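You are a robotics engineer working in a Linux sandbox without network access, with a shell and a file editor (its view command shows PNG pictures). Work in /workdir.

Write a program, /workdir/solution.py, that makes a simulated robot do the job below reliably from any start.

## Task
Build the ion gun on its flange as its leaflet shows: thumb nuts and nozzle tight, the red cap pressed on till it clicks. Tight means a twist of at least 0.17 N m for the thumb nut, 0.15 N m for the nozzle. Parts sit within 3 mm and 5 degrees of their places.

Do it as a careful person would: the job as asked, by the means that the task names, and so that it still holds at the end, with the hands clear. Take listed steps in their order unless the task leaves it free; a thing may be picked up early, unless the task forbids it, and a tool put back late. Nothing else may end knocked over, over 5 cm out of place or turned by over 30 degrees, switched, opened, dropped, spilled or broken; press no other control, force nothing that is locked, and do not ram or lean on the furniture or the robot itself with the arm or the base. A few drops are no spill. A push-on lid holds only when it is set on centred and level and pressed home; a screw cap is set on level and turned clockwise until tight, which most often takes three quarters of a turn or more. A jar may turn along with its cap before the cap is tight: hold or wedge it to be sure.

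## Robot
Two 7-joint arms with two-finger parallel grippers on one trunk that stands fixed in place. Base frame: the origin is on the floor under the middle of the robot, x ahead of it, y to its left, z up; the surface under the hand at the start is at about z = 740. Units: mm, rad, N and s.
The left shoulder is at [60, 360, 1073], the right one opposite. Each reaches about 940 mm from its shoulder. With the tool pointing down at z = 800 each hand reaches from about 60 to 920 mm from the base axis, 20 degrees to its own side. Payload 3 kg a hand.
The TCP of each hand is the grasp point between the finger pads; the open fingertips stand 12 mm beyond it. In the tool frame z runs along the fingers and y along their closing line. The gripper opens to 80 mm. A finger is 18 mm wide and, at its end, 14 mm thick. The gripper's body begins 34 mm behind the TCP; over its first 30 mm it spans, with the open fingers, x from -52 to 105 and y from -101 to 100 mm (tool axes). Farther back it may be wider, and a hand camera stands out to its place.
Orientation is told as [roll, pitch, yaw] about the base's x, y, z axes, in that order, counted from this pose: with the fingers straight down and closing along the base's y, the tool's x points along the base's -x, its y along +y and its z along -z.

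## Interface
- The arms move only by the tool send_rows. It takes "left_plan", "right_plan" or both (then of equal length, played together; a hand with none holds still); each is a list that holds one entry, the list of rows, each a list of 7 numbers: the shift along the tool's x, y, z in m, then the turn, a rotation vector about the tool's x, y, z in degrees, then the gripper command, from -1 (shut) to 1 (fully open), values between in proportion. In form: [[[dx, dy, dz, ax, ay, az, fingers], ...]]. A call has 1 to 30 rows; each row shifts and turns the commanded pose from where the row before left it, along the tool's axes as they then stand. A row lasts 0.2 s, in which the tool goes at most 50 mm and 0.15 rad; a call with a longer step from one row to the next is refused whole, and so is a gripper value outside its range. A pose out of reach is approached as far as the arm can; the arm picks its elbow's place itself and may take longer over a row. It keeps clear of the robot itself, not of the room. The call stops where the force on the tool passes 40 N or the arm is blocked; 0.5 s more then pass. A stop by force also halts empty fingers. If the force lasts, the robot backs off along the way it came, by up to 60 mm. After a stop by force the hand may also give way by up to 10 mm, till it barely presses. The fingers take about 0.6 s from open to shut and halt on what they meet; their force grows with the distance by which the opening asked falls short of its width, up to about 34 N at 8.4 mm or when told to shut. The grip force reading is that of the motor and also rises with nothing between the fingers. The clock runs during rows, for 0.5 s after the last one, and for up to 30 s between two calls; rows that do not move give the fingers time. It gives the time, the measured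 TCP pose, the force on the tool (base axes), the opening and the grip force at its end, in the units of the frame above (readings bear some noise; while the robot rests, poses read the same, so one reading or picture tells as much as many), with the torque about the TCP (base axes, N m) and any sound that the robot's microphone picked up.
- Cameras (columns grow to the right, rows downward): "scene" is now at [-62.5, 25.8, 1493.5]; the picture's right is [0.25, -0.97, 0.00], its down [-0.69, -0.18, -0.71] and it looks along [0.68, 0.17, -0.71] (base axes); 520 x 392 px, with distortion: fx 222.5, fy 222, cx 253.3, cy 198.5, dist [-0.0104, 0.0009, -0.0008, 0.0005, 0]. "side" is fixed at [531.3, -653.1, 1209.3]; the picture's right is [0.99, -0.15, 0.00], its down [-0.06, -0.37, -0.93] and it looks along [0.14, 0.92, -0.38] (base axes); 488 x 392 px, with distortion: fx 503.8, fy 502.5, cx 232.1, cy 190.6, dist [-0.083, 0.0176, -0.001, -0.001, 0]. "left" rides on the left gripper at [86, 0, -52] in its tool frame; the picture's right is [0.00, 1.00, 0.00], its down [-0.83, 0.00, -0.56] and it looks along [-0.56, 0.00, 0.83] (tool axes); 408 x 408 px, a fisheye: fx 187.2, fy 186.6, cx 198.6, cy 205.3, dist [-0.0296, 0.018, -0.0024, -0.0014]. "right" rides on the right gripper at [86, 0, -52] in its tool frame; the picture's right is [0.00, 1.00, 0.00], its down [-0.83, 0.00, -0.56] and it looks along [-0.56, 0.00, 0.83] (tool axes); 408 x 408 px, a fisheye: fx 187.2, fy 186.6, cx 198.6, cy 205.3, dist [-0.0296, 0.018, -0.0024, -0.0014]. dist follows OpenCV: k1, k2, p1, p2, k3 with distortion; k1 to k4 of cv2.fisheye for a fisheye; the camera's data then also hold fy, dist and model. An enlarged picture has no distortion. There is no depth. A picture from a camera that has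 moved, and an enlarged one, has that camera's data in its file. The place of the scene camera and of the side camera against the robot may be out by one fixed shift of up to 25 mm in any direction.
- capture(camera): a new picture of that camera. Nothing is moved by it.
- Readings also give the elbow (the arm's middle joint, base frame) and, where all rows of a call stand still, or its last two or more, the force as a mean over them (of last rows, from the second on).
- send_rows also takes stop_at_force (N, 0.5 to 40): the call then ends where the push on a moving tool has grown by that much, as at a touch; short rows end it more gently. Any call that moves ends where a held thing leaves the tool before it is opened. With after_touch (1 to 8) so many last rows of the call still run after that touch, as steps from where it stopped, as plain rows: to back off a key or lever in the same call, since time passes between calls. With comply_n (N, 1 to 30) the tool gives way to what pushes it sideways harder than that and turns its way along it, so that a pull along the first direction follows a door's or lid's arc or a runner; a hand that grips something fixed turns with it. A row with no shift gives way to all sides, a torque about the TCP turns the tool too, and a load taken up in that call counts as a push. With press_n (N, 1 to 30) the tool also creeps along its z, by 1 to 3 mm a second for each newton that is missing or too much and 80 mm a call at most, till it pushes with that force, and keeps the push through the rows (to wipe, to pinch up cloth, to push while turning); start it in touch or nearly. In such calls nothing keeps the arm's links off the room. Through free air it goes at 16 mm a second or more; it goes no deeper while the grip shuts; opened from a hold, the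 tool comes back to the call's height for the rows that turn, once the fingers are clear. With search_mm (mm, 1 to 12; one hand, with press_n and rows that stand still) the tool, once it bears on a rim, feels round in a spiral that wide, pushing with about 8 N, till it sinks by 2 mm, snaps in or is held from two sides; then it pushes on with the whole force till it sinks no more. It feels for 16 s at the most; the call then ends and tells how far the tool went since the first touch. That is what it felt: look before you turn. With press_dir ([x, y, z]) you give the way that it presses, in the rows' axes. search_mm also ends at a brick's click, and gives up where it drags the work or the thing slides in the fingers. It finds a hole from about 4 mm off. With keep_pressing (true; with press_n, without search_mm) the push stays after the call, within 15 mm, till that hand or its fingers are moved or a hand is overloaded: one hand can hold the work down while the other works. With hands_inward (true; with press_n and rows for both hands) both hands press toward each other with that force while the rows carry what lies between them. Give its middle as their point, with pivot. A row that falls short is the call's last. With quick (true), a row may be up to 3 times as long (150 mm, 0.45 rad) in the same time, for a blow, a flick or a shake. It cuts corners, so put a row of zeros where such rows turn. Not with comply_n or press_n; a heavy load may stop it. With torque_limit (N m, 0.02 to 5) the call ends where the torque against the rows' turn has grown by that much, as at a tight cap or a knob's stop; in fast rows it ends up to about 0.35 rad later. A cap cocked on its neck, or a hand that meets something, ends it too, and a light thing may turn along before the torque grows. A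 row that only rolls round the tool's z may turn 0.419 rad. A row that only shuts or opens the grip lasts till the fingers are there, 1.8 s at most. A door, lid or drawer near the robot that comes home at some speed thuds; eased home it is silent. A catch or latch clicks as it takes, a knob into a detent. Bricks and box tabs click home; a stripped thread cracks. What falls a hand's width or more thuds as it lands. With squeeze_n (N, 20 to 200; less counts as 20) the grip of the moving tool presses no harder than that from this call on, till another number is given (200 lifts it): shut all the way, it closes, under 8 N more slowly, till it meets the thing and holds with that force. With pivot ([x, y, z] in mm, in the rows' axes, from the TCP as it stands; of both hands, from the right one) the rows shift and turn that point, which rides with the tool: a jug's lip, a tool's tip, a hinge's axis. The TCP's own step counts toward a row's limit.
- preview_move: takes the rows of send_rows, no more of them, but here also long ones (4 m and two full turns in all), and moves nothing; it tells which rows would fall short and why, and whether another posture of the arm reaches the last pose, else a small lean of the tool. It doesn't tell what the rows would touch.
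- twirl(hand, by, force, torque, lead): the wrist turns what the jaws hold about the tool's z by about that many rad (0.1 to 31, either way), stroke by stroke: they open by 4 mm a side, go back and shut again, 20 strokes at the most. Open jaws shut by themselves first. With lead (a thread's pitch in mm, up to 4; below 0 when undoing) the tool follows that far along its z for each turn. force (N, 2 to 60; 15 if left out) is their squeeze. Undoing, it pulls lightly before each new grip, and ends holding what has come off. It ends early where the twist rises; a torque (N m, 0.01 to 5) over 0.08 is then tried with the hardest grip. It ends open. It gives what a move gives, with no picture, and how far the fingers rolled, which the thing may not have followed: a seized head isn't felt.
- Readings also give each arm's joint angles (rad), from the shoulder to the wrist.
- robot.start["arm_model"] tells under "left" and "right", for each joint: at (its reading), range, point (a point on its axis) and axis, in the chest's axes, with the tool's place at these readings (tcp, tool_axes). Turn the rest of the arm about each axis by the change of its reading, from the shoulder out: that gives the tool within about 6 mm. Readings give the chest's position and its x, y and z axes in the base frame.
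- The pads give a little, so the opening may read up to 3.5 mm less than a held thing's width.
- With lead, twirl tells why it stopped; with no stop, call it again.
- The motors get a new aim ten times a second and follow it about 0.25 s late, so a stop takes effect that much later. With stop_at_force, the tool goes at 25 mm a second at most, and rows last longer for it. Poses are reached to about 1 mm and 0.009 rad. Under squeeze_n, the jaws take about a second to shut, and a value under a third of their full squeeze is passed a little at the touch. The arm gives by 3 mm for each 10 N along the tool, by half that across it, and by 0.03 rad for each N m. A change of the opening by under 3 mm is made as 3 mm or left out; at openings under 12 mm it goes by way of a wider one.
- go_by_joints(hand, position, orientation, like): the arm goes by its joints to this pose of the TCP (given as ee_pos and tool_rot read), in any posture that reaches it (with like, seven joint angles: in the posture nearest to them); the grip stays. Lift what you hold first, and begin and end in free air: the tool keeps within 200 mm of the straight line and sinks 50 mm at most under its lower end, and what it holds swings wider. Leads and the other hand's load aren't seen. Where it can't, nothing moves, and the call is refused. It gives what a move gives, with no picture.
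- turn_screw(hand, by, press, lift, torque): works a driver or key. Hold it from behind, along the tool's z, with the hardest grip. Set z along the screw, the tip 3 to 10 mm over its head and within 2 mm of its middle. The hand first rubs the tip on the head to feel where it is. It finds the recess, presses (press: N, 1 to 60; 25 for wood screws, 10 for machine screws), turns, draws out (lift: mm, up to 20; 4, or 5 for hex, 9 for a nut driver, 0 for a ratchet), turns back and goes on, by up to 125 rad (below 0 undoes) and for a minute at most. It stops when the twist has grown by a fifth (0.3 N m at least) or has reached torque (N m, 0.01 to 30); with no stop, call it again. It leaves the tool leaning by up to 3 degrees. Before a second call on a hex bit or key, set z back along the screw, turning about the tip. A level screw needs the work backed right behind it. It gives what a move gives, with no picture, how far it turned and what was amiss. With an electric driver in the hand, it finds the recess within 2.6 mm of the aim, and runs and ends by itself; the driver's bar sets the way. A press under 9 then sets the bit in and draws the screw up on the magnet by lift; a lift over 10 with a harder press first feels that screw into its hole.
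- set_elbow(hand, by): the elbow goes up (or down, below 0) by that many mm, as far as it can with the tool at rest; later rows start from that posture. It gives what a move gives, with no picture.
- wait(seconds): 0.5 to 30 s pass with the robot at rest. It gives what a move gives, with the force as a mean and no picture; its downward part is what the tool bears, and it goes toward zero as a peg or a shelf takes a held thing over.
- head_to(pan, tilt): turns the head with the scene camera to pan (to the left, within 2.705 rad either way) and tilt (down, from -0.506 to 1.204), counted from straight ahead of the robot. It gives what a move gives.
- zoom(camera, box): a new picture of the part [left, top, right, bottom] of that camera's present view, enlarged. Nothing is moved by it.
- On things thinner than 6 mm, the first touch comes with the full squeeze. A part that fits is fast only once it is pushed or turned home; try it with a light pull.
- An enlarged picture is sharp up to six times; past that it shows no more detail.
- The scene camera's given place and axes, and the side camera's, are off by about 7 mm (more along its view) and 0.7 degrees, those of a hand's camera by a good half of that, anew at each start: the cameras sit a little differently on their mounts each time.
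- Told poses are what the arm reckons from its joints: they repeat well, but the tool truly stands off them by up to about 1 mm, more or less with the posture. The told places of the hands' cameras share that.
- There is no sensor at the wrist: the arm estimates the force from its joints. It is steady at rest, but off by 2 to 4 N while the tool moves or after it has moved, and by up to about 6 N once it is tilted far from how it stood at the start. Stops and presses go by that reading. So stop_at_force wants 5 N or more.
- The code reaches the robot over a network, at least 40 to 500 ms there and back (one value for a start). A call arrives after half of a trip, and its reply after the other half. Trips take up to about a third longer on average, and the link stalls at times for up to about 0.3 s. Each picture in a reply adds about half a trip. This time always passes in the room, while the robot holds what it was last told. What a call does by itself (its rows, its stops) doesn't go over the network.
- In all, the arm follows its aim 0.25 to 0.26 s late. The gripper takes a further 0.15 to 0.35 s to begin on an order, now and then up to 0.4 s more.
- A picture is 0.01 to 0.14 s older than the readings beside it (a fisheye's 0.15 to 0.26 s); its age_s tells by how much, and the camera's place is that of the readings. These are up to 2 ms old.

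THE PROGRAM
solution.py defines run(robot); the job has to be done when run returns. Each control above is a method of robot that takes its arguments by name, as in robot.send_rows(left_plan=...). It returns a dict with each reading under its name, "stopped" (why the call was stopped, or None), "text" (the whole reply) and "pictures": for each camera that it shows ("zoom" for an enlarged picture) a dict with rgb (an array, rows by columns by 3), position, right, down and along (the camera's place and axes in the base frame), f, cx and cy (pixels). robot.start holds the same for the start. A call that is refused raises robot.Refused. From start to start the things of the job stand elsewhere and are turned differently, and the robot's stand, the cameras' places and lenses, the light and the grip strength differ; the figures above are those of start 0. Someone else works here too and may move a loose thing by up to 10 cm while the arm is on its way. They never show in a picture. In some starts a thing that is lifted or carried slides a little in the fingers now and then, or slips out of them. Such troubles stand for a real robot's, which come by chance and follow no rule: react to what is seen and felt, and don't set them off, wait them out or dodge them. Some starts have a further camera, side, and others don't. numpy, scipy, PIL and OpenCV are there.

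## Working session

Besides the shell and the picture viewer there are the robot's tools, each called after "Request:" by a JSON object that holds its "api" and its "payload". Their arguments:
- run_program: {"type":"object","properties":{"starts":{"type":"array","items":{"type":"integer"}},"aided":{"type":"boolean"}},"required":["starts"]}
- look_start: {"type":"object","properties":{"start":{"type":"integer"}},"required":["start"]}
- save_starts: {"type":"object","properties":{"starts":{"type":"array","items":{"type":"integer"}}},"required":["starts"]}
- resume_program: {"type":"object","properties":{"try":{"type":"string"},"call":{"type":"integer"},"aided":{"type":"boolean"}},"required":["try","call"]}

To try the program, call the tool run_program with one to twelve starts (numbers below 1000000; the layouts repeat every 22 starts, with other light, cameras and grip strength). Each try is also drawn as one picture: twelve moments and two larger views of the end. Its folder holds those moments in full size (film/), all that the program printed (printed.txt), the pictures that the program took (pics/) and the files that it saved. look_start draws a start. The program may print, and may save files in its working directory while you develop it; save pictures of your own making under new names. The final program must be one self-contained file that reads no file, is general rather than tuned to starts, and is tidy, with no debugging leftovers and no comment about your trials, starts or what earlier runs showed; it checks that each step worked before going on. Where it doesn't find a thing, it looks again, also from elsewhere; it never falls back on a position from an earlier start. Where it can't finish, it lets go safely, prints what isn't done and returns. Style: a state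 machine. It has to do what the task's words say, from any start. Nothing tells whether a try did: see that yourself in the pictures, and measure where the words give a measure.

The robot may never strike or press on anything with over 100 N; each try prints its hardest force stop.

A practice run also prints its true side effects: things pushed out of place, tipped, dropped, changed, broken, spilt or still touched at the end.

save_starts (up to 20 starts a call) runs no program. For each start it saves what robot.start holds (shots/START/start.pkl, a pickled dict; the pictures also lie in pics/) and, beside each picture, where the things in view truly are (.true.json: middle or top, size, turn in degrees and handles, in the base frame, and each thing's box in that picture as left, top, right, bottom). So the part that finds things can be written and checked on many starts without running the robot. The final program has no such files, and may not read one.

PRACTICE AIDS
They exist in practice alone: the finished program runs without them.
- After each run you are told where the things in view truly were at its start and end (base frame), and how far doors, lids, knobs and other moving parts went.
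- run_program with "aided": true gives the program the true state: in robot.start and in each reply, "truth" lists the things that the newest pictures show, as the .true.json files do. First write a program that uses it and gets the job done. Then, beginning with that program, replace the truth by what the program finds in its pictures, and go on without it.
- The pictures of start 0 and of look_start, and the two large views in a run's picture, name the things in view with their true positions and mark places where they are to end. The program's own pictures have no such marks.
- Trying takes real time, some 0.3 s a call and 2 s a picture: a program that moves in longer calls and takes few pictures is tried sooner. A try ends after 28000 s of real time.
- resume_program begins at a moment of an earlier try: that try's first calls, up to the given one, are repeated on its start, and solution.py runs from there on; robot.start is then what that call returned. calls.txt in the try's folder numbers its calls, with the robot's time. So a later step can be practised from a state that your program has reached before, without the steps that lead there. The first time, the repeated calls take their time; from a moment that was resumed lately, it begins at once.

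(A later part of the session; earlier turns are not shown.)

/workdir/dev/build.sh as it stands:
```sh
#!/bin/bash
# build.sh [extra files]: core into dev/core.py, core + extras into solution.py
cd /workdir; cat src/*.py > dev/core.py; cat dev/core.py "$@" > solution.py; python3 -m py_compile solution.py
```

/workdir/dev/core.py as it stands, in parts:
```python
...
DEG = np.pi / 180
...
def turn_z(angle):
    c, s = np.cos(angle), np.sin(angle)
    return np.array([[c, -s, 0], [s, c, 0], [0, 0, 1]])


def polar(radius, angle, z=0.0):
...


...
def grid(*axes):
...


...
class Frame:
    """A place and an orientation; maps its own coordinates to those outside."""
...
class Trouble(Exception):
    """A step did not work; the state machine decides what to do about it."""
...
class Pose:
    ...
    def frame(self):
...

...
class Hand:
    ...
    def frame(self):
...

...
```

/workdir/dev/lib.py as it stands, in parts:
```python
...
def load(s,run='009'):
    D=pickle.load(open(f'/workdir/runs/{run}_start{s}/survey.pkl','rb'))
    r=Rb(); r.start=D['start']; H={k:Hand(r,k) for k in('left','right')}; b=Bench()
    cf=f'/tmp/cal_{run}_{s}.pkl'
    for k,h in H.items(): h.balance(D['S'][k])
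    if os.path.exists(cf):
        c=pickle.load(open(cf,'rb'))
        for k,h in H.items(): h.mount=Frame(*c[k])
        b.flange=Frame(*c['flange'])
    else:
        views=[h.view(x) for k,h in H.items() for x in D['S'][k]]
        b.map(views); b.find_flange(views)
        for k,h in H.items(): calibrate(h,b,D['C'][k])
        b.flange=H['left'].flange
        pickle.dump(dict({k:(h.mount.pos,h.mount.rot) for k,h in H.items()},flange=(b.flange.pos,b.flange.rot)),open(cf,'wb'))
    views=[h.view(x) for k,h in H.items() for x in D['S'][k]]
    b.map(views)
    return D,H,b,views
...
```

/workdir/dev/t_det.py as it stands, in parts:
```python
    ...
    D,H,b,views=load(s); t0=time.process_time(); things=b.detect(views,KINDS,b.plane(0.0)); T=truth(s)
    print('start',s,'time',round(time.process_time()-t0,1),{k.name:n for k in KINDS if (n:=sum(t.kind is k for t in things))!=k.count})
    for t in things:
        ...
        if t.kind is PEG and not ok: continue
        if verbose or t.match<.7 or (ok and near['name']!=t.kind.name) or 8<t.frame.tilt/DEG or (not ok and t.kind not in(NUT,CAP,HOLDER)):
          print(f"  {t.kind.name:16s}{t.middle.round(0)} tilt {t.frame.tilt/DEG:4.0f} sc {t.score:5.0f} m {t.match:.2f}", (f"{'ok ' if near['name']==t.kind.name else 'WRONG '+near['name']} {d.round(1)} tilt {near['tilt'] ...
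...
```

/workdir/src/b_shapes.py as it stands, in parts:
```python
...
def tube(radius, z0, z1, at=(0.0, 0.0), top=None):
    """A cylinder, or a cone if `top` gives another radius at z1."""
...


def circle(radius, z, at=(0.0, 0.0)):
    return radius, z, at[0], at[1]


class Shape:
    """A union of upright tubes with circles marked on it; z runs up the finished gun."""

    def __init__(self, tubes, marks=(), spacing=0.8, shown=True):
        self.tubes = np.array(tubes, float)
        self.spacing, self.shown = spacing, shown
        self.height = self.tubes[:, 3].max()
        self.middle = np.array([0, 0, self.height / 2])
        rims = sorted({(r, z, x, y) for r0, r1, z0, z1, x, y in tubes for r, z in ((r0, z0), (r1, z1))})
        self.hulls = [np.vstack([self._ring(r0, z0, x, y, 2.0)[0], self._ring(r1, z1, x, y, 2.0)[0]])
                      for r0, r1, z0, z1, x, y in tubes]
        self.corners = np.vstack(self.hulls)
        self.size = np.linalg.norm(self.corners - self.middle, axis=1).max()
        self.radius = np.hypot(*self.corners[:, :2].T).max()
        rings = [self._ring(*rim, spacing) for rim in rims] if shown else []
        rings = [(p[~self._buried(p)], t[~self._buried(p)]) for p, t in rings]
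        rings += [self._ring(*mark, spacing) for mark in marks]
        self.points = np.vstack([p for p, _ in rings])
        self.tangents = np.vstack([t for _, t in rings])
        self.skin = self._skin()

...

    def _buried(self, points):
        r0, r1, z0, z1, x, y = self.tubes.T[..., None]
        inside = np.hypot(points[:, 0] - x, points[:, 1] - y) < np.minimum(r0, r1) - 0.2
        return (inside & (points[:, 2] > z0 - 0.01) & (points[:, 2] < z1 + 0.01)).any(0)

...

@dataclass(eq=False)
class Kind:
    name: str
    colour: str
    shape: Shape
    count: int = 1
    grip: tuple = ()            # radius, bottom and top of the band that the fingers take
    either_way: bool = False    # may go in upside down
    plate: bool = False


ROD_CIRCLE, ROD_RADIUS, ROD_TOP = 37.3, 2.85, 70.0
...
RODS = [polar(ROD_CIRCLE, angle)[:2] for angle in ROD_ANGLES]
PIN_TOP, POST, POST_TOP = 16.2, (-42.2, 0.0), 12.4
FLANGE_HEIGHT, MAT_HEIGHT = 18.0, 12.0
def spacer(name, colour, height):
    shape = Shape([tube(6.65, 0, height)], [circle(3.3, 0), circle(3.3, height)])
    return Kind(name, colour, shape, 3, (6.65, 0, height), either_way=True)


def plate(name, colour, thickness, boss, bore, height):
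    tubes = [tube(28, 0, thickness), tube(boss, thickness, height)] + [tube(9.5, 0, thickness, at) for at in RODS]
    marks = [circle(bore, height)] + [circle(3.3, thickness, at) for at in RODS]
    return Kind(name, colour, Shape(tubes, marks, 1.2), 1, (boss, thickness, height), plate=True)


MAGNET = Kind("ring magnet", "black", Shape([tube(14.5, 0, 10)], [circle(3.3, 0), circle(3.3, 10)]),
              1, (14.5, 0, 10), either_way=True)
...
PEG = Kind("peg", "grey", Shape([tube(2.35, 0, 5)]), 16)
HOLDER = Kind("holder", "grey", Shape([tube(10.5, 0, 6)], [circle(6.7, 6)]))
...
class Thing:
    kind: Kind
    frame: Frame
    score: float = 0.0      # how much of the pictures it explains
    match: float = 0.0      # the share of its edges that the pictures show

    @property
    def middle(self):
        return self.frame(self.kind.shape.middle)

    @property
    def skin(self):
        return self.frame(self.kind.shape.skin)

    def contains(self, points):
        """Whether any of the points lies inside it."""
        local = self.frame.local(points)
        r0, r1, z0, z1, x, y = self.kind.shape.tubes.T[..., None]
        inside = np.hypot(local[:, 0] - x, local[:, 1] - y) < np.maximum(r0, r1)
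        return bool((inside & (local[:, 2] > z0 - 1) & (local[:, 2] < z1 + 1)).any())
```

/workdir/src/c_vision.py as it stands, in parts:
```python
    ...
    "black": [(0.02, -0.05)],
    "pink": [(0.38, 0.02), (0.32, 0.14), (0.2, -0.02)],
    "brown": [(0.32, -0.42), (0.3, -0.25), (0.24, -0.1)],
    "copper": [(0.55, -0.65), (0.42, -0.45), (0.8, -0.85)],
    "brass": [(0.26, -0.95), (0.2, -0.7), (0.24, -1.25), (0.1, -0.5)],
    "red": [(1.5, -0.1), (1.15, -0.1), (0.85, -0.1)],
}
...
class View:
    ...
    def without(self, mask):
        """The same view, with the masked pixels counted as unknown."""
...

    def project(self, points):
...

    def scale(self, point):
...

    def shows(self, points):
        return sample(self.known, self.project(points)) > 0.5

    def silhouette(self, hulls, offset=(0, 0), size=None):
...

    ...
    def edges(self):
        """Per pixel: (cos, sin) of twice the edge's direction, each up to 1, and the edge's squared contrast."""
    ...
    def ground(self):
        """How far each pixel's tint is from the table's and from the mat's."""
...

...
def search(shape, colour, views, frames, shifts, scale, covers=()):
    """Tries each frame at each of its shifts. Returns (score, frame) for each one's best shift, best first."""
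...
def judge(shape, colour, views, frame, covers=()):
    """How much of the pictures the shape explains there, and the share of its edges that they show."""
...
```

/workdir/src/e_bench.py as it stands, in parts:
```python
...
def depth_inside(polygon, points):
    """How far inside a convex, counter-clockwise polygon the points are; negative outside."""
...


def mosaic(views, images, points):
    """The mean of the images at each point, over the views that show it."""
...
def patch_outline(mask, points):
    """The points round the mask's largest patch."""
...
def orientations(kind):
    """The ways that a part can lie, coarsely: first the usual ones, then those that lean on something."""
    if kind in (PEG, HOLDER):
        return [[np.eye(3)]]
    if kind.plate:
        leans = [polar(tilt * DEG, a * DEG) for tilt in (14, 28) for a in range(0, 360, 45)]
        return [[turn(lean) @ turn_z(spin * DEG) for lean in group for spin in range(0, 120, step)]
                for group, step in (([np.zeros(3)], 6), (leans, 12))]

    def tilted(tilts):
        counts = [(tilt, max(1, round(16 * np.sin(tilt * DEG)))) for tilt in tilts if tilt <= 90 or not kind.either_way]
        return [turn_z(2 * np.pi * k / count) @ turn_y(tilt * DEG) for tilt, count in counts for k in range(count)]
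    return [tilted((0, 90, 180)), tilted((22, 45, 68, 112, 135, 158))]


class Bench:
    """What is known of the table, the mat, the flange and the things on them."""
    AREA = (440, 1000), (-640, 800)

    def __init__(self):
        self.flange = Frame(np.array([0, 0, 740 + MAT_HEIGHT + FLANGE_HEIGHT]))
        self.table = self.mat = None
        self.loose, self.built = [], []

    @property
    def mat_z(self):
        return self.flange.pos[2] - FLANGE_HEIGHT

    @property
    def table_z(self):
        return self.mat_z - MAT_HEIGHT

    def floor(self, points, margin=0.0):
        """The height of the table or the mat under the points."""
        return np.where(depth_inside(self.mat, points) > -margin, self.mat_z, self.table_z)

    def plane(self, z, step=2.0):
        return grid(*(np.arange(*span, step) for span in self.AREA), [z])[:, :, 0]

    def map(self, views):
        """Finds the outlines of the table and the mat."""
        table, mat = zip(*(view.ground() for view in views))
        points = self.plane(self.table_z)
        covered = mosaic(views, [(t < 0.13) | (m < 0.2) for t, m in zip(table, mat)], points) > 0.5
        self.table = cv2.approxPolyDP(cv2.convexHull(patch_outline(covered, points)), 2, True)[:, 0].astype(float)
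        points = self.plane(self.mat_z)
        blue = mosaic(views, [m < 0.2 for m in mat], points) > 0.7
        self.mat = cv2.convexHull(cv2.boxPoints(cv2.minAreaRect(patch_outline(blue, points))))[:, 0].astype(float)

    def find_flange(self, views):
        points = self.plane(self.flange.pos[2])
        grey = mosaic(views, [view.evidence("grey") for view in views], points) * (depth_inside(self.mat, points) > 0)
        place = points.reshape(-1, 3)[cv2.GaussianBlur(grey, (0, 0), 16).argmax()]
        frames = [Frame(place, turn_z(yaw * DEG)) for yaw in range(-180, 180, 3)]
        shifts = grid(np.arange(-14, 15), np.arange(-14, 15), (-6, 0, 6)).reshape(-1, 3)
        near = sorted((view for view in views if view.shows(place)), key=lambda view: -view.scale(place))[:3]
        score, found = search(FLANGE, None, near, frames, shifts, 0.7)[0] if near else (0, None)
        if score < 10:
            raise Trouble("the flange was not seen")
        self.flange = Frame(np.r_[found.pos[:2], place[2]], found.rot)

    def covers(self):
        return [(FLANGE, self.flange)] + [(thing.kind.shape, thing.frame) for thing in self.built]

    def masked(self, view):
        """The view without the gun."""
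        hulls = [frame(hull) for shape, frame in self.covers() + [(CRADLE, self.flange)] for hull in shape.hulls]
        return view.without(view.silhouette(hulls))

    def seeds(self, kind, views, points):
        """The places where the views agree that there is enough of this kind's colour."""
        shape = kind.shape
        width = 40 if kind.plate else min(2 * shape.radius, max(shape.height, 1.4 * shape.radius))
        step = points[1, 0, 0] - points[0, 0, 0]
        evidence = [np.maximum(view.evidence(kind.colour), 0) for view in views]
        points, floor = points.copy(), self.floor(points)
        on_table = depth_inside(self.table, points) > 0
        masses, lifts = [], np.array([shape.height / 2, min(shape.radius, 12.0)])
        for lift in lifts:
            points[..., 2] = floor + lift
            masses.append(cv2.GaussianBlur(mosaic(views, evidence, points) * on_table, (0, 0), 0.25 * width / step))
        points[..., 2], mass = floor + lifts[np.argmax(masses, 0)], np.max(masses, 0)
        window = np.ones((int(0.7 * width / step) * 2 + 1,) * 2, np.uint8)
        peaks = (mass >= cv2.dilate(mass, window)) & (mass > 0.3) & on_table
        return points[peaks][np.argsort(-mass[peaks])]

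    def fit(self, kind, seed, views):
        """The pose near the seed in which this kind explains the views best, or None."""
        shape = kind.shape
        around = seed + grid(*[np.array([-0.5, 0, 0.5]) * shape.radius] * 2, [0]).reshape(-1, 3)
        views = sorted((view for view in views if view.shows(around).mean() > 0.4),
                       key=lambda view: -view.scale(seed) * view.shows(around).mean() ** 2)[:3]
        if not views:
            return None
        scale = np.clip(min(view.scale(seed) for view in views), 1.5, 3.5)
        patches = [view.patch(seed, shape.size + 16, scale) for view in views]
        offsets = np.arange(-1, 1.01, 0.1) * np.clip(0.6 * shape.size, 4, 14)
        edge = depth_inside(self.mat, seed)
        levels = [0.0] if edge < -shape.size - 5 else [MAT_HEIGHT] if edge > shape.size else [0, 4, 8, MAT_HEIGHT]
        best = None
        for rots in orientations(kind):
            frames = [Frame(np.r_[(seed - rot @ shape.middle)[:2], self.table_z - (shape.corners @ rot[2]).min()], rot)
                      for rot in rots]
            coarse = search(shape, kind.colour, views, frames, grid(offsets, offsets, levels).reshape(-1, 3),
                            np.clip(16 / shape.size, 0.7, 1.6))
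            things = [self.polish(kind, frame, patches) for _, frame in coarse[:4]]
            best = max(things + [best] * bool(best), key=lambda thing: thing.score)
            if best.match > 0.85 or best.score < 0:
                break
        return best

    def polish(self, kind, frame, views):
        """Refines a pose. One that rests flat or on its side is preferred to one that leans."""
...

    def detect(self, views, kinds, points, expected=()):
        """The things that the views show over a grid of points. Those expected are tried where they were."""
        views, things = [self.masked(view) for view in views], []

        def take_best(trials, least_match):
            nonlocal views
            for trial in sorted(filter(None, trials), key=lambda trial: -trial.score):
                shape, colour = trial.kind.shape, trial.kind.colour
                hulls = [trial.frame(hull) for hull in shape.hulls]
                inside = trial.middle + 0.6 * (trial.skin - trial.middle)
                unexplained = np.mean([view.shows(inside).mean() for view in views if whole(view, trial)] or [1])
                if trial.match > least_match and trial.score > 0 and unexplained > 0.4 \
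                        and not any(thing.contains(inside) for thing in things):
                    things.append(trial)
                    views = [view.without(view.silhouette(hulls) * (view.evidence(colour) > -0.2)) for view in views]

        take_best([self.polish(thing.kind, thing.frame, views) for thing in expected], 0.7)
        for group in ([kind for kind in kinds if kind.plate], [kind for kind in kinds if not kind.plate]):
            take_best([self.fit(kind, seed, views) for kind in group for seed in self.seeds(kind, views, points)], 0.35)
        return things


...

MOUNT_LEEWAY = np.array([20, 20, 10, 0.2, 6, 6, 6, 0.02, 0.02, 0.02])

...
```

View /tmp/c.png

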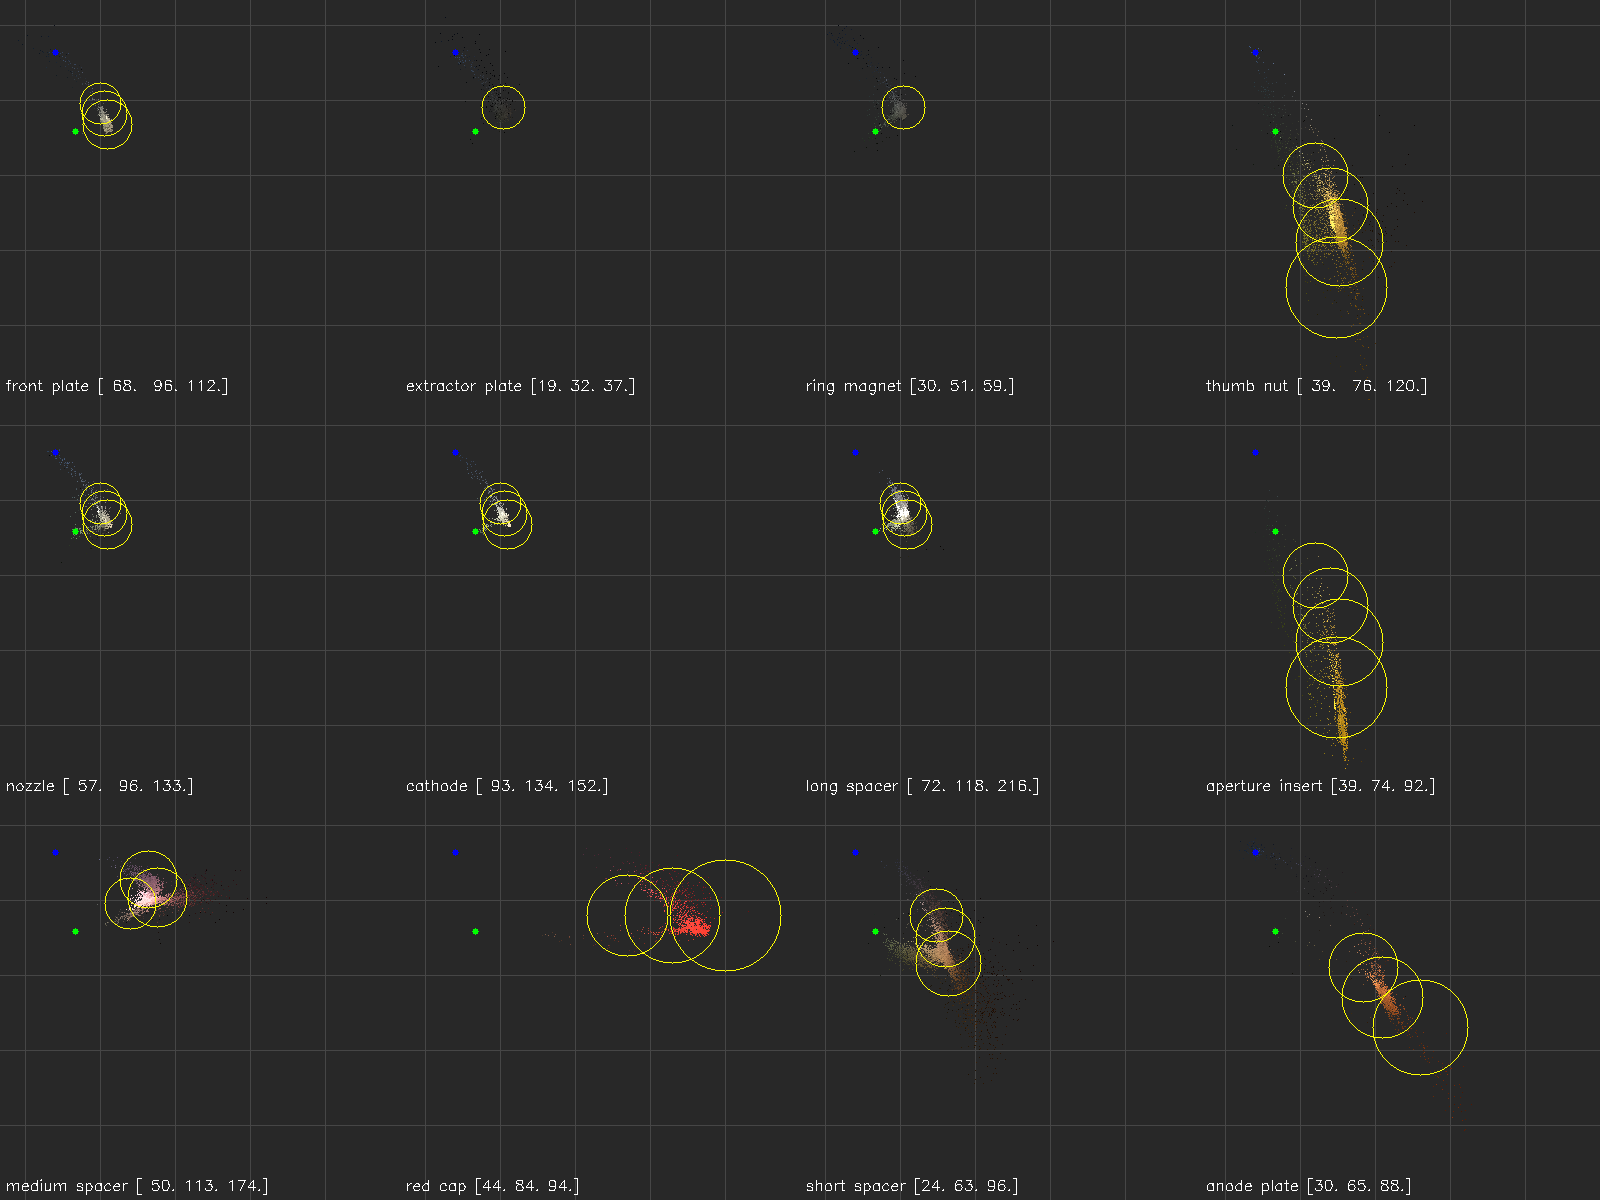

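View /tmp/c2.png

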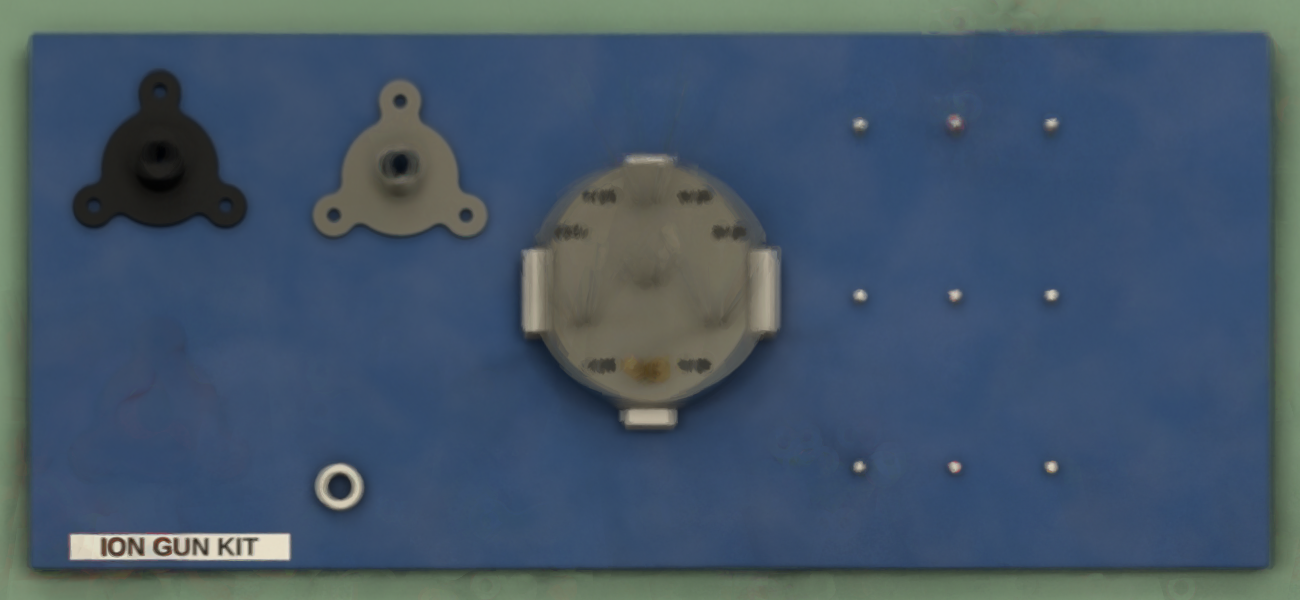

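```bash
cd /workdir && python3 - <<'EOF'
p='src/b_shapes.py'; s=open(p).read()
s=s.replace('''    def __init__(self, tubes, marks=(), spacing=0.8, shown=True):''','''    def __init__(self, tubes, marks=(), spacing=0.8, shown=True, fillets=()):''')
s=s.replace('''        rings = [(p[~self._buried(p)], t[~self._buried(p)]) for p, t in rings]
''','''        rings = [(p[open_], t[open_]) for p, t in rings for open_ in [~self._buried(p, fillets)]]
''')
s=s.replace('''    def _buried(self, points):
        r0, r1, z0, z1, x, y = self.tubes.T[..., None]
''','''    def _buried(self, points, fillets):
        r0, r1, z0, z1, x, y = np.vstack([self.tubes, *fillets]).T[..., None]
''')
s=s.replace('''    return Kind(name, colour, Shape(tubes, marks, 1.2), 1, (boss, thickness, height), plate=True)''',
'''    necks = [tube(11, 0, thickness, at * 28 / ROD_CIRCLE) for at in RODS]
    return Kind(name, colour, Shape(tubes, marks, 1.2, fillets=necks), (boss, thickness, height), plate=True)''')
s=s.replace("    count: int = 1\n    grip: tuple = ()            #","    grip: tuple                 #")
s=s.replace("return Kind(name, colour, shape, 3, (6.65, 0, height)","return Kind(name, colour, shape, (6.65, 0, height)")
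a=s.index('MAGNET = Kind('); b=s.index('@dataclass(eq=False)\nclass Thing')
s=s[:a]+'''MAGNET = Kind("ring magnet", "black", Shape([tube(14.5, 0, 10)], [circle(3.6, 0), circle(3.6, 10)]),
              (14.5, 0, 10), either_way=True)
CATHODE = Kind("cathode", "grey", Shape([tube(8.75, 0, 10)], [circle(3.6, 0), circle(8.75, 7.3)]), (8.75, 0, 10))
LONG = spacer("long spacer", "grey", 24)
MEDIUM = spacer("medium spacer", "pink", 16)
SHORT = spacer("short spacer", "brown", 13)
ANODE = plate("anode plate", "copper", 3, 16.5, 10.8, 14)
EXTRACTOR = plate("extractor plate", "black", 3, 13, 6.2, 12)
FRONT = plate("front plate", "grey", 2, 9.8, 6.8, 12)
NUT = Kind("thumb nut", "brass", Shape([tube(6.65, 0, 10), tube(12.25, 10, 20)], [circle(3.2, 0), circle(3.2, 20)]),
           (12.25, 10, 20))
INSERT = Kind("aperture insert", "brass", Shape([tube(6.0, 0, 5), tube(8.2, 5, 15)], [circle(1.2, 0), circle(1.2, 15)]),
              (8.2, 5, 15))
NOZZLE = Kind("nozzle", "grey", Shape([tube(13, 0, 30), tube(13, 30, 35, top=5.5)],
                                      [circle(10.3, 0), circle(13, 17.5), circle(3.8, 35)],
                                      fillets=[tube(6, 34, 35)]), (13, 0, 30))
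CAP = Kind("red cap", "red", Shape([tube(6.65, 0, 14.5)], [circle(3.3, 0), circle(6.65, 9.5)]), (6.65, 0, 14.5))

FLANGE = Shape([tube(56, -FLANGE_HEIGHT, 0), tube(ROD_RADIUS, 0, PIN_TOP), tube(6.4, 0, 5, POST),
                tube(ROD_RADIUS, 5, POST_TOP, POST)] + [tube(ROD_RADIUS, 0, ROD_TOP, at) for at in RODS],
               [circle(4, 0, polar(45.8, a * DEG)) for a in (30, -30, 60, -60, 150, -150)], shown=False)

# The kit's mat in the flange's frame: its outline, its label, and the blocks, ring and pegs that stand on it.
MAT = rectangle(-134.5, 134.5, -310, 310, -FLANGE_HEIGHT)
LABEL = rectangle(-130, -117, 180, 289.5, -FLANGE_HEIGHT)
FITTINGS = Shape([tube(64, -FLANGE_HEIGHT, -4), tube(10.7, -FLANGE_HEIGHT, -11.5, (-94.5, 154.7))]
                 + [tube(2.7, -FLANGE_HEIGHT, -13, at) for at in product((-84.2, 1.2, 86.3), (-105, -153, -201))])


@dataclass(eq=False)
class Seat:
    """A part's place in the gun, and how it may be held on the way in. Heights are over the flange."""
    kind: Kind
    at: np.ndarray
    home: float                 # of the part's foot, when it is fitted
    entry: float                # of its foot, where it first meets its mate
    tips: tuple                 # heights of the fingertips over its foot
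    lowest: float = 0.0         # how low the fingertips can go before the hand meets the rods
    pitches: tuple = (0.0,)     # of the tool, in degrees
    offsets: tuple = (0.0, 2.5, -2.5)   # of the pads from the part's axis
    twist: float = 0.0          # the least torque, if it is screwed on
    clicks: bool = False


CENTRE = np.zeros(2)
BETWEEN_RODS = dict(tips=(3.0, 4.5), lowest=11.0, pitches=(-8, -10, -6), offsets=(0.0, 1.5, -1.5))
LEAFLET = (
    [Seat(MAGNET, CENTRE, 0, PIN_TOP, **BETWEEN_RODS), Seat(CATHODE, CENTRE, 10, PIN_TOP, **BETWEEN_RODS)]
    + [Seat(LONG, at, 0, ROD_TOP, (14, 17), lowest=27) for at in RODS] + [Seat(ANODE, CENTRE, 24, ROD_TOP, (5,))]
    + [Seat(MEDIUM, at, 27, ROD_TOP, (5, 8)) for at in RODS] + [Seat(EXTRACTOR, CENTRE, 43, ROD_TOP, (4.7,))]
    + [Seat(SHORT, at, 46, ROD_TOP, (4, 6.5)) for at in RODS] + [Seat(FRONT, CENTRE, 59, ROD_TOP, (4,))]
    + [Seat(NUT, at, 61, ROD_TOP, (12.5, 14), offsets=(0,), twist=0.17) for at in RODS]
    + [Seat(INSERT, CENTRE, 66, 71, (7, 9), offsets=(0, 4, -4)),
       Seat(NOZZLE, CENTRE, 61, 71, (22.5,), offsets=(0,), twist=0.15),
       Seat(CAP, np.array(POST), 5, POST_TOP, (2.5, 4.5), pitches=(-30, -33, 45, 48), clicks=True)])


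'''+s[b:]
s=s.replace("    match: float = 0.0      # the share of its edges that the pictures show\n","    match: float = 0.0      # the share of its edges that the pictures show\n    inspected: bool = False\n")
s=s.replace('''class Shape:''','''def rectangle(x0, x1, y0, y1, z):
    return np.array([[x0, y0, z], [x1, y0, z], [x1, y1, z], [x0, y1, z]], float)


class Shape:''')
open(p,'w').write(s)

p='src/c_vision.py'; s=open(p).read()
s=s.replace('"pink": [(0.38, 0.02), (0.32, 0.14), (0.2, -0.02)]','"pink": [(0.33, 0.0), (0.32, 0.14), (0.55, 0.03)]')
s=s.replace('"brown": [(0.32, -0.42), (0.3, -0.25), (0.24, -0.1)]','"brown": [(0.3, -0.35), (0.26, -0.18), (0.14, -0.33), (0.42, -0.62)]')
s=s.replace('"copper": [(0.55, -0.65), (0.42, -0.45), (0.8, -0.85)]','"copper": [(0.58, -0.65), (0.5, -0.45), (0.8, -0.95)]')
s=s.replace('"brass": [(0.26, -0.95), (0.2, -0.7), (0.24, -1.25), (0.1, -0.5)]','"brass": [(0.24, -0.95), (0.19, -0.7), (0.28, -1.25), (0.3, -1.6)]')
s=s.replace('"red": [(1.5, -0.1), (1.15, -0.1), (0.85, -0.1)]','"red": [(1.3, -0.15), (1.05, 0.0), (1.6, -0.1)]')
s=s.replace('''    def shows(self, points):''','''    def floor_points(self, z):
        """Where each pixel's ray comes down to this height."""
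        pixels = grid(np.arange(self.known.shape[0]), np.arange(self.known.shape[1]))[..., ::-1]
        rays = np.dstack([(pixels - self.centre) / self.f, np.ones(self.known.shape)]) @ self.frame.rot.T
        return self.frame.pos + rays * (self.frame.pos[2] - z) / np.maximum(-rays[..., 2:], 1e-3)

    def frames(self, point):
        uv = self.project(point)
        return (uv > 0).all() and (uv < self.known.shape[::-1]).all()

    def shows(self, points):''')
open(p,'w').write(s)

p='src/e_bench.py'; s=open(p).read()
s=s.replace('''    if kind in (PEG, HOLDER):
        return [[np.eye(3)]]
''','')
a=s.index('class Bench'); b=s.index('    def fit(')
s=s[:a]+'''class Bench:
    """What is known of the table, the mat, the flange and the things on them."""
    AREA = (440, 1000), (-640, 800)

    def __init__(self):
        self.flange = Frame(np.array([0, 0, 740 + MAT_HEIGHT + FLANGE_HEIGHT]))
        self.table = None
        self.loose, self.built = [], []

    @property
    def mat(self):
        return self.flange(MAT)[:, :2]

    @property
    def mat_z(self):
        return self.flange.pos[2] - FLANGE_HEIGHT

    @property
    def table_z(self):
        return self.mat_z - MAT_HEIGHT

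    def floor(self, points, margin=0.0):
        """The height of the table or the mat under the points."""
        return np.where(depth_inside(self.mat, points) > -margin, self.mat_z, self.table_z)

    def plane(self, z=0.0, step=2.0):
        return grid(*(np.arange(*span, step) for span in self.AREA), [z])[:, :, 0]

    def find_table(self, views):
        points = self.plane(self.table_z)
        covered = mosaic(views, [(table < 0.13) | (mat < 0.2) for table, mat in (v.ground() for v in views)], points)
        outline = cv2.convexHull(patch_outline(covered > 0.5, points))
        self.table = cv2.approxPolyDP(outline, 2, True)[:, 0].astype(float)

    def find_flange(self, views):
        """Finds the flange by its holes, in the middle of the blue mat."""
        points = self.plane(self.mat_z)
        blue = mosaic(views, [view.ground()[1] < 0.2 for view in views], points) > 0.7
        place = np.r_[cv2.minAreaRect(patch_outline(blue, points))[0], self.flange.pos[2]]
        frames = [Frame(place, turn_z(yaw * DEG)) for yaw in range(-180, 180, 3)]
        shifts = grid(np.arange(-20, 21), np.arange(-20, 21), (-6, 0, 6)).reshape(-1, 3)
        holes = place + FLANGE.points
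        near = sorted(views, key=lambda view: -view.scale(place) * view.shows(holes).mean() ** 2)[:3]
        score, found = search(FLANGE, None, near, frames, shifts, 0.7)[0]
        if score < 10:
            raise Trouble("the flange was not seen")
        self.flange = Frame(np.r_[found.pos[:2], place[2]], found.rot)

    def covers(self):
        return [(FLANGE, self.flange)] + [(thing.kind.shape, thing.frame) for thing in self.built]

    def obstacles(self, near, without=None):
        """Points on all that stands round a place, the mat's edges included."""
        corners = self.flange(MAT)
        points = [np.linspace(a, b, 200) for a, b in zip(corners, np.roll(corners, 1, 0))]
        points += [frame(shape.skin) for shape, frame in self.covers() + [(FITTINGS, self.flange)]]
        points = np.vstack(points + [thing.skin for thing in self.loose if thing is not without])
        return points[np.linalg.norm(points[:, :2] - near[:2], axis=1) < 150]

    def masked(self, view):
        """The view without the gun, the mat's fittings and the label's edges."""
        hulls = [frame(hull) for shape, frame in self.covers() + [(FITTINGS, self.flange)] for hull in shape.hulls]
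        on_edge = np.abs(depth_inside(self.flange(LABEL)[:, :2], view.floor_points(self.mat_z))) < 1.8
        return view.without(np.maximum(view.silhouette(hulls), on_edge))

    def seeds(self, kind, views, points):
        """The places where the views agree that there is enough of this kind's colour."""
        shape = kind.shape
        width = 40 if kind.plate else min(2 * shape.radius, max(shape.height, 1.4 * shape.radius))
        step = points[1, 0, 0] - points[0, 0, 0]
        evidence = [np.maximum(view.evidence(kind.colour), 0) for view in views]
        points, floor = points.copy(), self.floor(points)
        masses, lifts = [], np.array([shape.height / 2, min(shape.radius, 12.0)])
        for lift in lifts:
            points[..., 2] = floor + lift
            mass = mosaic(views, evidence, points) * (depth_inside(self.table, points) > 3)
            masses.append(cv2.GaussianBlur(mass, (0, 0), 0.25 * width / step, borderType=cv2.BORDER_CONSTANT))
        points[..., 2], mass = floor + lifts[np.argmax(masses, 0)], np.max(masses, 0)
        window = np.ones((int(0.7 * width / step) * 2 + 1,) * 2, np.uint8)
        peaks = (mass >= cv2.dilate(mass, window)) & (mass > 0.3)
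        return points[peaks][np.argsort(-mass[peaks])]

'''+s[b:]
a=s.index('    def detect('); b=s.index('MOUNT_LEEWAY = ')
s=s[:a]+'''    def detect(self, views, kinds, points, expected=(), others=()):
        """The things that the views show over a grid of points.

        Those `expected` are first tried where they were; `others` are known and left out.
        """
        def worth(thing, views):
            near = [view for view in views if view.frames(thing.middle)]
            return judge(thing.kind.shape, thing.kind.colour, near, thing.frame)[0] if near else 0

        def explain(thing):
            hulls = [thing.frame(hull) for hull in thing.kind.shape.hulls]
            views[:] = [view.without(view.silhouette(hulls) * (view.evidence(thing.kind.colour) > -0.2))
                        for view in views]

        def take_best(trials, least_match):
            trials = [(worth(trial, views), trial) for trial in trials if trial and trial.match > least_match]
            for score, trial in sorted(trials, key=lambda item: -item[0]):
                inside = trial.middle + 0.6 * (trial.skin - trial.middle)
                if worth(trial, views) > max(0.55 * score, 8) and not any(thing.contains(inside) for thing in things):
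                    things.append(trial)
                    explain(trial)

        views, things = [self.masked(view) for view in views], []
        over_table = [depth_inside(self.table, view.floor_points(self.table_z)) > 2 for view in views]
        for other in others:
            explain(other)
        take_best([self.polish(thing.kind, thing.frame, views) for thing in expected], 0.75)
        for group in ([kind for kind in kinds if kind.plate], [kind for kind in kinds if not kind.plate]):
            table_only = [view.without(~over) for view, over in zip(views, over_table)]
            take_best([self.fit(kind, seed, views) for kind in group for seed in self.seeds(kind, table_only, points)],
                      0.4)
        return things


'''+s[b:]
open(p,'w').write(s)
EOF
sed -i 's/b.map(views); b.find_flange/b.find_flange/; s/    b.map(views)/    b.find_table(views)/' dev/lib.py
cat >> dev/lib.py <<'EOF'
KINDS=list(dict.fromkeys(s.kind for s in LEAFLET)); COUNT={k:sum(s.kind is k for s in LEAFLET) for k in KINDS}; KN={k.name:k for k in KINDS}
EOF
sed -i 's/!=k.count/!=COUNT\[k\]/; /t.kind is PEG/d; s/(NUT,CAP,HOLDER)/(NUT,CAP)/' dev/t_det.py
dev/build.sh && cd dev && export OMP_NUM_THREADS=1 OPENBLAS_NUM_THREADS=1 && (python3 t_det.py 1 2 6 7 8 10 > /tmp/a.txt 2>&1 & python3 t_det.py 12 15 17 18 19 > /tmp/b.txt 2>&1; wait); cat /tmp/a.txt /tmp/b.txt | cut -c1-130
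```

```text
start 1 time 30.4 {'cathode': 4, 'long spacer': 4}
  anode plate     [533. 359. 754.] tilt   13 sc   519 m 0.90 ok  [-6.9  5.4  0.6] tilt 16
  nozzle          [616. -12. 765.] tilt   90 sc   150 m 0.61 
  aperture insert [668. 447. 750.] tilt  172 sc    97 m 0.77 ok  [-0.2  0.1 -2.7] tilt 0
  long spacer     [557. 300. 758.] tilt   90 sc    50 m 0.81 
  cathode         [550. 387. 762.] tilt   81 sc    16 m 0.41 
  cathode         [777. 250. 762.] tilt   39 sc    34 m 0.81 
  cathode         [732. 220. 762.] tilt  124 sc    23 m 0.78 
start 2 time 35.3 {'cathode': 3, 'long spacer': 5}
  thumb nut       [ 751. -326.  751.] tilt  180 sc   155 m 0.83 ok  [-0.3  0.7 -0.6] tilt 180
  nozzle          [543. -35. 754.] tilt   86 sc    91 m 0.60 
  aperture insert [581. 334. 761.] tilt  180 sc    85 m 0.76 ok  [-0.3 -0.3 -1.8] tilt 0
  medium spacer   [ 552. -141.  748.] tilt   90 sc    88 m 0.91 ok  [-0.7  0.1 -1.9] tilt 90
  long spacer     [ 870. -123.  753.] tilt    0 sc    70 m 0.67 ok  [-0.4  0.5 -0.8] tilt 0
  long spacer     [577. 298. 760.] tilt   90 sc    51 m 0.74 
  cathode         [575. 276. 758.] tilt    0 sc    33 m 0.48 
  cathode         [574. 231. 759.] tilt   16 sc    31 m 0.45 
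  long spacer     [741. 190. 762.] tilt   81 sc    18 m 0.59 
start 6 time 34.4 {'cathode': 4, 'long spacer': 2}
  nozzle          [610. -70. 765.] tilt   90 sc   145 m 0.66 
  thumb nut       [ 844. -336.  750.] tilt  180 sc   145 m 0.77 
  ring magnet     [610. 274. 758.] tilt    0 sc   109 m 0.64 ok  [-0.3  0.4 -0.9] tilt 0
  thumb nut       [ 647. -176.  762.] tilt   16 sc   143 m 0.98 ok  [-2.3  0.8  0.3] tilt 0
  cathode         [603.  16. 758.] tilt  180 sc    89 m 0.81 WRONG long spacer [-1.5 -0.   6. ] tilt 0
  cathode         [ 574. -139.  761.] tilt  172 sc    81 m 0.81 WRONG long spacer [-0.4 -0.4  3.4] tilt 0
  aperture insert [676. 351. 750.] tilt  160 sc    72 m 0.61 ok  [-0.4 -0.6 -1.9] tilt 90
  cathode         [598. 225. 758.] tilt    0 sc    69 m 0.69 ok  [-0.2  0.3 -1.1] tilt 0
  short spacer    [ 697. -324.  747.] tilt   90 sc    58 m 0.73 ok  [ 1.3 -0.2 -1.5] tilt 90
  long spacer     [606. 245. 760.] tilt   90 sc    43 m 0.55 
  cathode         [607. 303. 761.] tilt   10 sc    37 m 0.63 
start 7 time 31.5 {'cathode': 4, 'long spacer': 6, 'short spacer': 5}
  anode plate     [551. 406. 761.] tilt    0 sc   511 m 0.65 ok  [-9.8  6.2 -4.8] tilt 15
  nozzle          [537. 211. 754.] tilt   90 sc   104 m 0.52 
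  long spacer     [543. -26. 748.] tilt   90 sc   115 m 0.94 ok  [-0.4 -1.  -1.9] tilt 90
  cathode         [648. 330. 759.] tilt   17 sc   121 m 0.98 ok  [-1.4  0.6 -2. ] tilt 0
  ring magnet     [555.  44. 756.] tilt   42 sc    93 m 0.80 ok  [-1.   0.1 -2.2] tilt 45
  long spacer     [561. 299. 760.] tilt   90 sc    48 m 0.78 
  long spacer     [560. 327. 766.] tilt   54 sc    43 m 0.53 
  long spacer     [559. 363. 760.] tilt   90 sc    40 m 0.58 
  short spacer    [535. 388. 748.] tilt   90 sc    17 m 0.70 
  cathode         [777. 237. 763.] tilt   39 sc    38 m 0.80 
  cathode         [740. 257. 763.] tilt  110 sc    28 m 0.79 
  short spacer    [536. 365. 748.] tilt    0 sc    20 m 0.62 
  cathode         [729. 208. 763.] tilt  125 sc    21 m 0.77 
start 8 time 34.8 {'cathode': 8}
  nozzle          [554.  21. 753.] tilt   90 sc   123 m 0.58 
  thumb nut       [ 532. -246.  752.] tilt   90 sc   101 m 0.65 ok  [-0.1  0.  -0.3] tilt 90
  medium spacer   [573. 216. 747.] tilt   90 sc    84 m 0.88 ok  [-0.4 -0.8 -0.8] tilt 90
  aperture insert [560. 106. 748.] tilt   23 sc    64 m 0.62 ok  [2.3 0.6 0.3] tilt 70
  red cap         [613. 304. 762.] tilt   13 sc    56 m 0.86 
  cathode         [606. 325. 760.] tilt  170 sc    50 m 0.60 
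  medium spacer   [ 842. -131.  747.] tilt   20 sc    46 m 0.65 ok  [-2.6  0.3  0.7] tilt 0
  cathode         [600. 269. 758.] tilt   12 sc    38 m 0.55 
  cathode         [598. 252. 757.] tilt    0 sc    29 m 0.43 
  cathode         [601. 287. 763.] tilt   42 sc    22 m 0.44 
  cathode         [606. 343. 757.] tilt   10 sc    24 m 0.53 
  cathode         [775. 193. 762.] tilt  105 sc    30 m 0.79 
  cathode         [754. 151. 763.] tilt   59 sc     9 m 0.74 
start 10 time 31.6 {'cathode': 4, 'long spacer': 2}
  nozzle          [ 503. -286.  753.] tilt  100 sc   118 m 0.67 
  aperture insert [547. 183. 748.] tilt  180 sc    99 m 0.84 ok  [-1.3  0.5 -0.6] tilt 180
  cathode         [ 604. -142.  757.] tilt  180 sc   101 m 0.86 WRONG long spacer [-1.8 -1.4  6.9] tilt 0
  red cap         [661.  63. 759.] tilt  180 sc    81 m 0.81 
  cathode         [595. 188. 757.] tilt  180 sc    37 m 0.49 
  cathode         [802.  81. 762.] tilt   42 sc    33 m 0.84 
start 12 time 35.6 {'cathode': 5}
  anode plate     [654. 412. 760.] tilt   19 sc   651 m 0.92 ok  [ 7.6  2.  -1.9] tilt 20
  ring magnet     [598. 158. 757.] tilt    9 sc   139 m 0.80 ok  [ 0.4 -0.3 -3.7] tilt 36
  cathode         [746. 383. 758.] tilt   32 sc    94 m 0.90 ok  [-2.9 -0.4 -1.4] tilt 0
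  nozzle          [623. 286. 767.] tilt   90 sc   118 m 0.60 
  red cap         [775. 374. 761.] tilt  180 sc    81 m 0.78 
  long spacer     [ 877. -101.  753.] tilt    0 sc    77 m 0.68 ok  [-2.3  2.3 -1.4] tilt 0
  cathode         [635. 330. 759.] tilt    0 sc    40 m 0.63 
  cathode         [636. 345. 759.] tilt    0 sc    26 m 0.43 
  cathode         [630. 312. 763.] tilt   93 sc    18 m 0.45 
  cathode         [802. 229. 764.] tilt  111 sc    23 m 0.81 
start 15 time 31.5 {'cathode': 3, 'long spacer': 4, 'anode plate': 0, 'short spacer': 7}
  ring magnet     [534. 397. 753.] tilt   35 sc   122 m 0.73 ok  [0.1 0.6 0.1] tilt 38
  thumb nut       [ 647. -121.  761.] tilt   14 sc   139 m 0.95 
  nozzle          [588. 202. 766.] tilt   90 sc   108 m 0.60 
  cathode         [630.  -1. 758.] tilt   14 sc   116 m 0.98 ok  [-2.  -1.3 -0.7] tilt 0
  long spacer     [545.  98. 748.] tilt   90 sc   103 m 0.87 ok  [-0.   0.1 -1.7] tilt 90
  long spacer     [869. -11. 752.] tilt   12 sc    50 m 0.58 ok  [-2.8 -0.4 -0.1] tilt 0
  long spacer     [555. 364. 766.] tilt   46 sc    40 m 0.53 
  short spacer    [559. 336. 759.] tilt   87 sc    29 m 0.60 
  short spacer    [563. 298. 760.] tilt   90 sc    26 m 0.62 WRONG anode plate [-0.7  8.2 -0.5] tilt 0
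  short spacer    [571. 277. 759.] tilt   90 sc    28 m 0.44 
  cathode         [555. 316. 757.] tilt    4 sc    23 m 0.55 
  short spacer    [573. 344. 760.] tilt   90 sc    28 m 0.47 
  cathode         [741. 274. 763.] tilt  110 sc    25 m 0.78 
start 17 time 38.0 {'cathode': 2, 'long spacer': 6}
  front plate     [602.  75. 758.] tilt    0 sc   580 m 0.67 ok  [  4.4 -10.2   0.3] tilt 0
  nozzle          [ 548. -129.  753.] tilt   90 sc   142 m 0.56 
  ring magnet     [612. 270. 752.] tilt   39 sc   106 m 0.57 ok  [-0.3 -1.5  1.6] tilt 45
  long spacer     [ 874. -190.  752.] tilt    0 sc    75 m 0.69 ok  [ 1.1 -0.8  0.2] tilt 0
  long spacer     [626. 245. 759.] tilt   90 sc    34 m 0.43 
  long spacer     [627. 288. 765.] tilt   25 sc    28 m 0.53 
  long spacer     [619.  59. 759.] tilt   90 sc    12 m 0.51 
  cathode         [623.  88. 762.] tilt   99 sc    31 m 0.77 
start 18 time 39.2 {'long spacer': 7}
  nozzle          [596. 239. 758.] tilt  169 sc   123 m 0.63 
  red cap         [693. 288. 760.] tilt  180 sc    86 m 0.82 
  long spacer     [627. 311. 763.] tilt   76 sc    47 m 0.66 
  long spacer     [632. 353. 761.] tilt   72 sc    43 m 0.66 
  cathode         [570. -42. 750.] tilt   90 sc    40 m 0.51 ok  [-1.8  0.3 -0.8] tilt 85
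  long spacer     [629. 333. 767.] tilt   21 sc    36 m 0.54 
  long spacer     [625. 286. 760.] tilt   90 sc    31 m 0.44 
start 19 time 35.2 {'cathode': 3, 'long spacer': 5, 'short spacer': 4}
  nozzle          [694. 346. 765.] tilt   90 sc   116 m 0.59 
  cathode         [555. -37. 745.] tilt  180 sc   119 m 0.92 ok  [-0.1  0.2 -0.1] tilt 180
  aperture insert [598. 342. 760.] tilt  180 sc    96 m 0.80 ok  [ 0.1 -0.2 -0.7] tilt 0
  cathode         [565.  11. 747.] tilt  176 sc    84 m 0.82 WRONG long spacer [-0.1 -0.   4.7] tilt 0
  long spacer     [578. 384. 763.] tilt   74 sc    48 m 0.63 
  long spacer     [579. 341. 759.] tilt   90 sc    46 m 0.68 
  long spacer     [579. 319. 759.] tilt   90 sc    41 m 0.77 
  short spacer    [672. 444. 747.] tilt   90 sc    21 m 0.73 
  cathode         [782. 248. 762.] tilt  127 sc    19 m 0.73 
```

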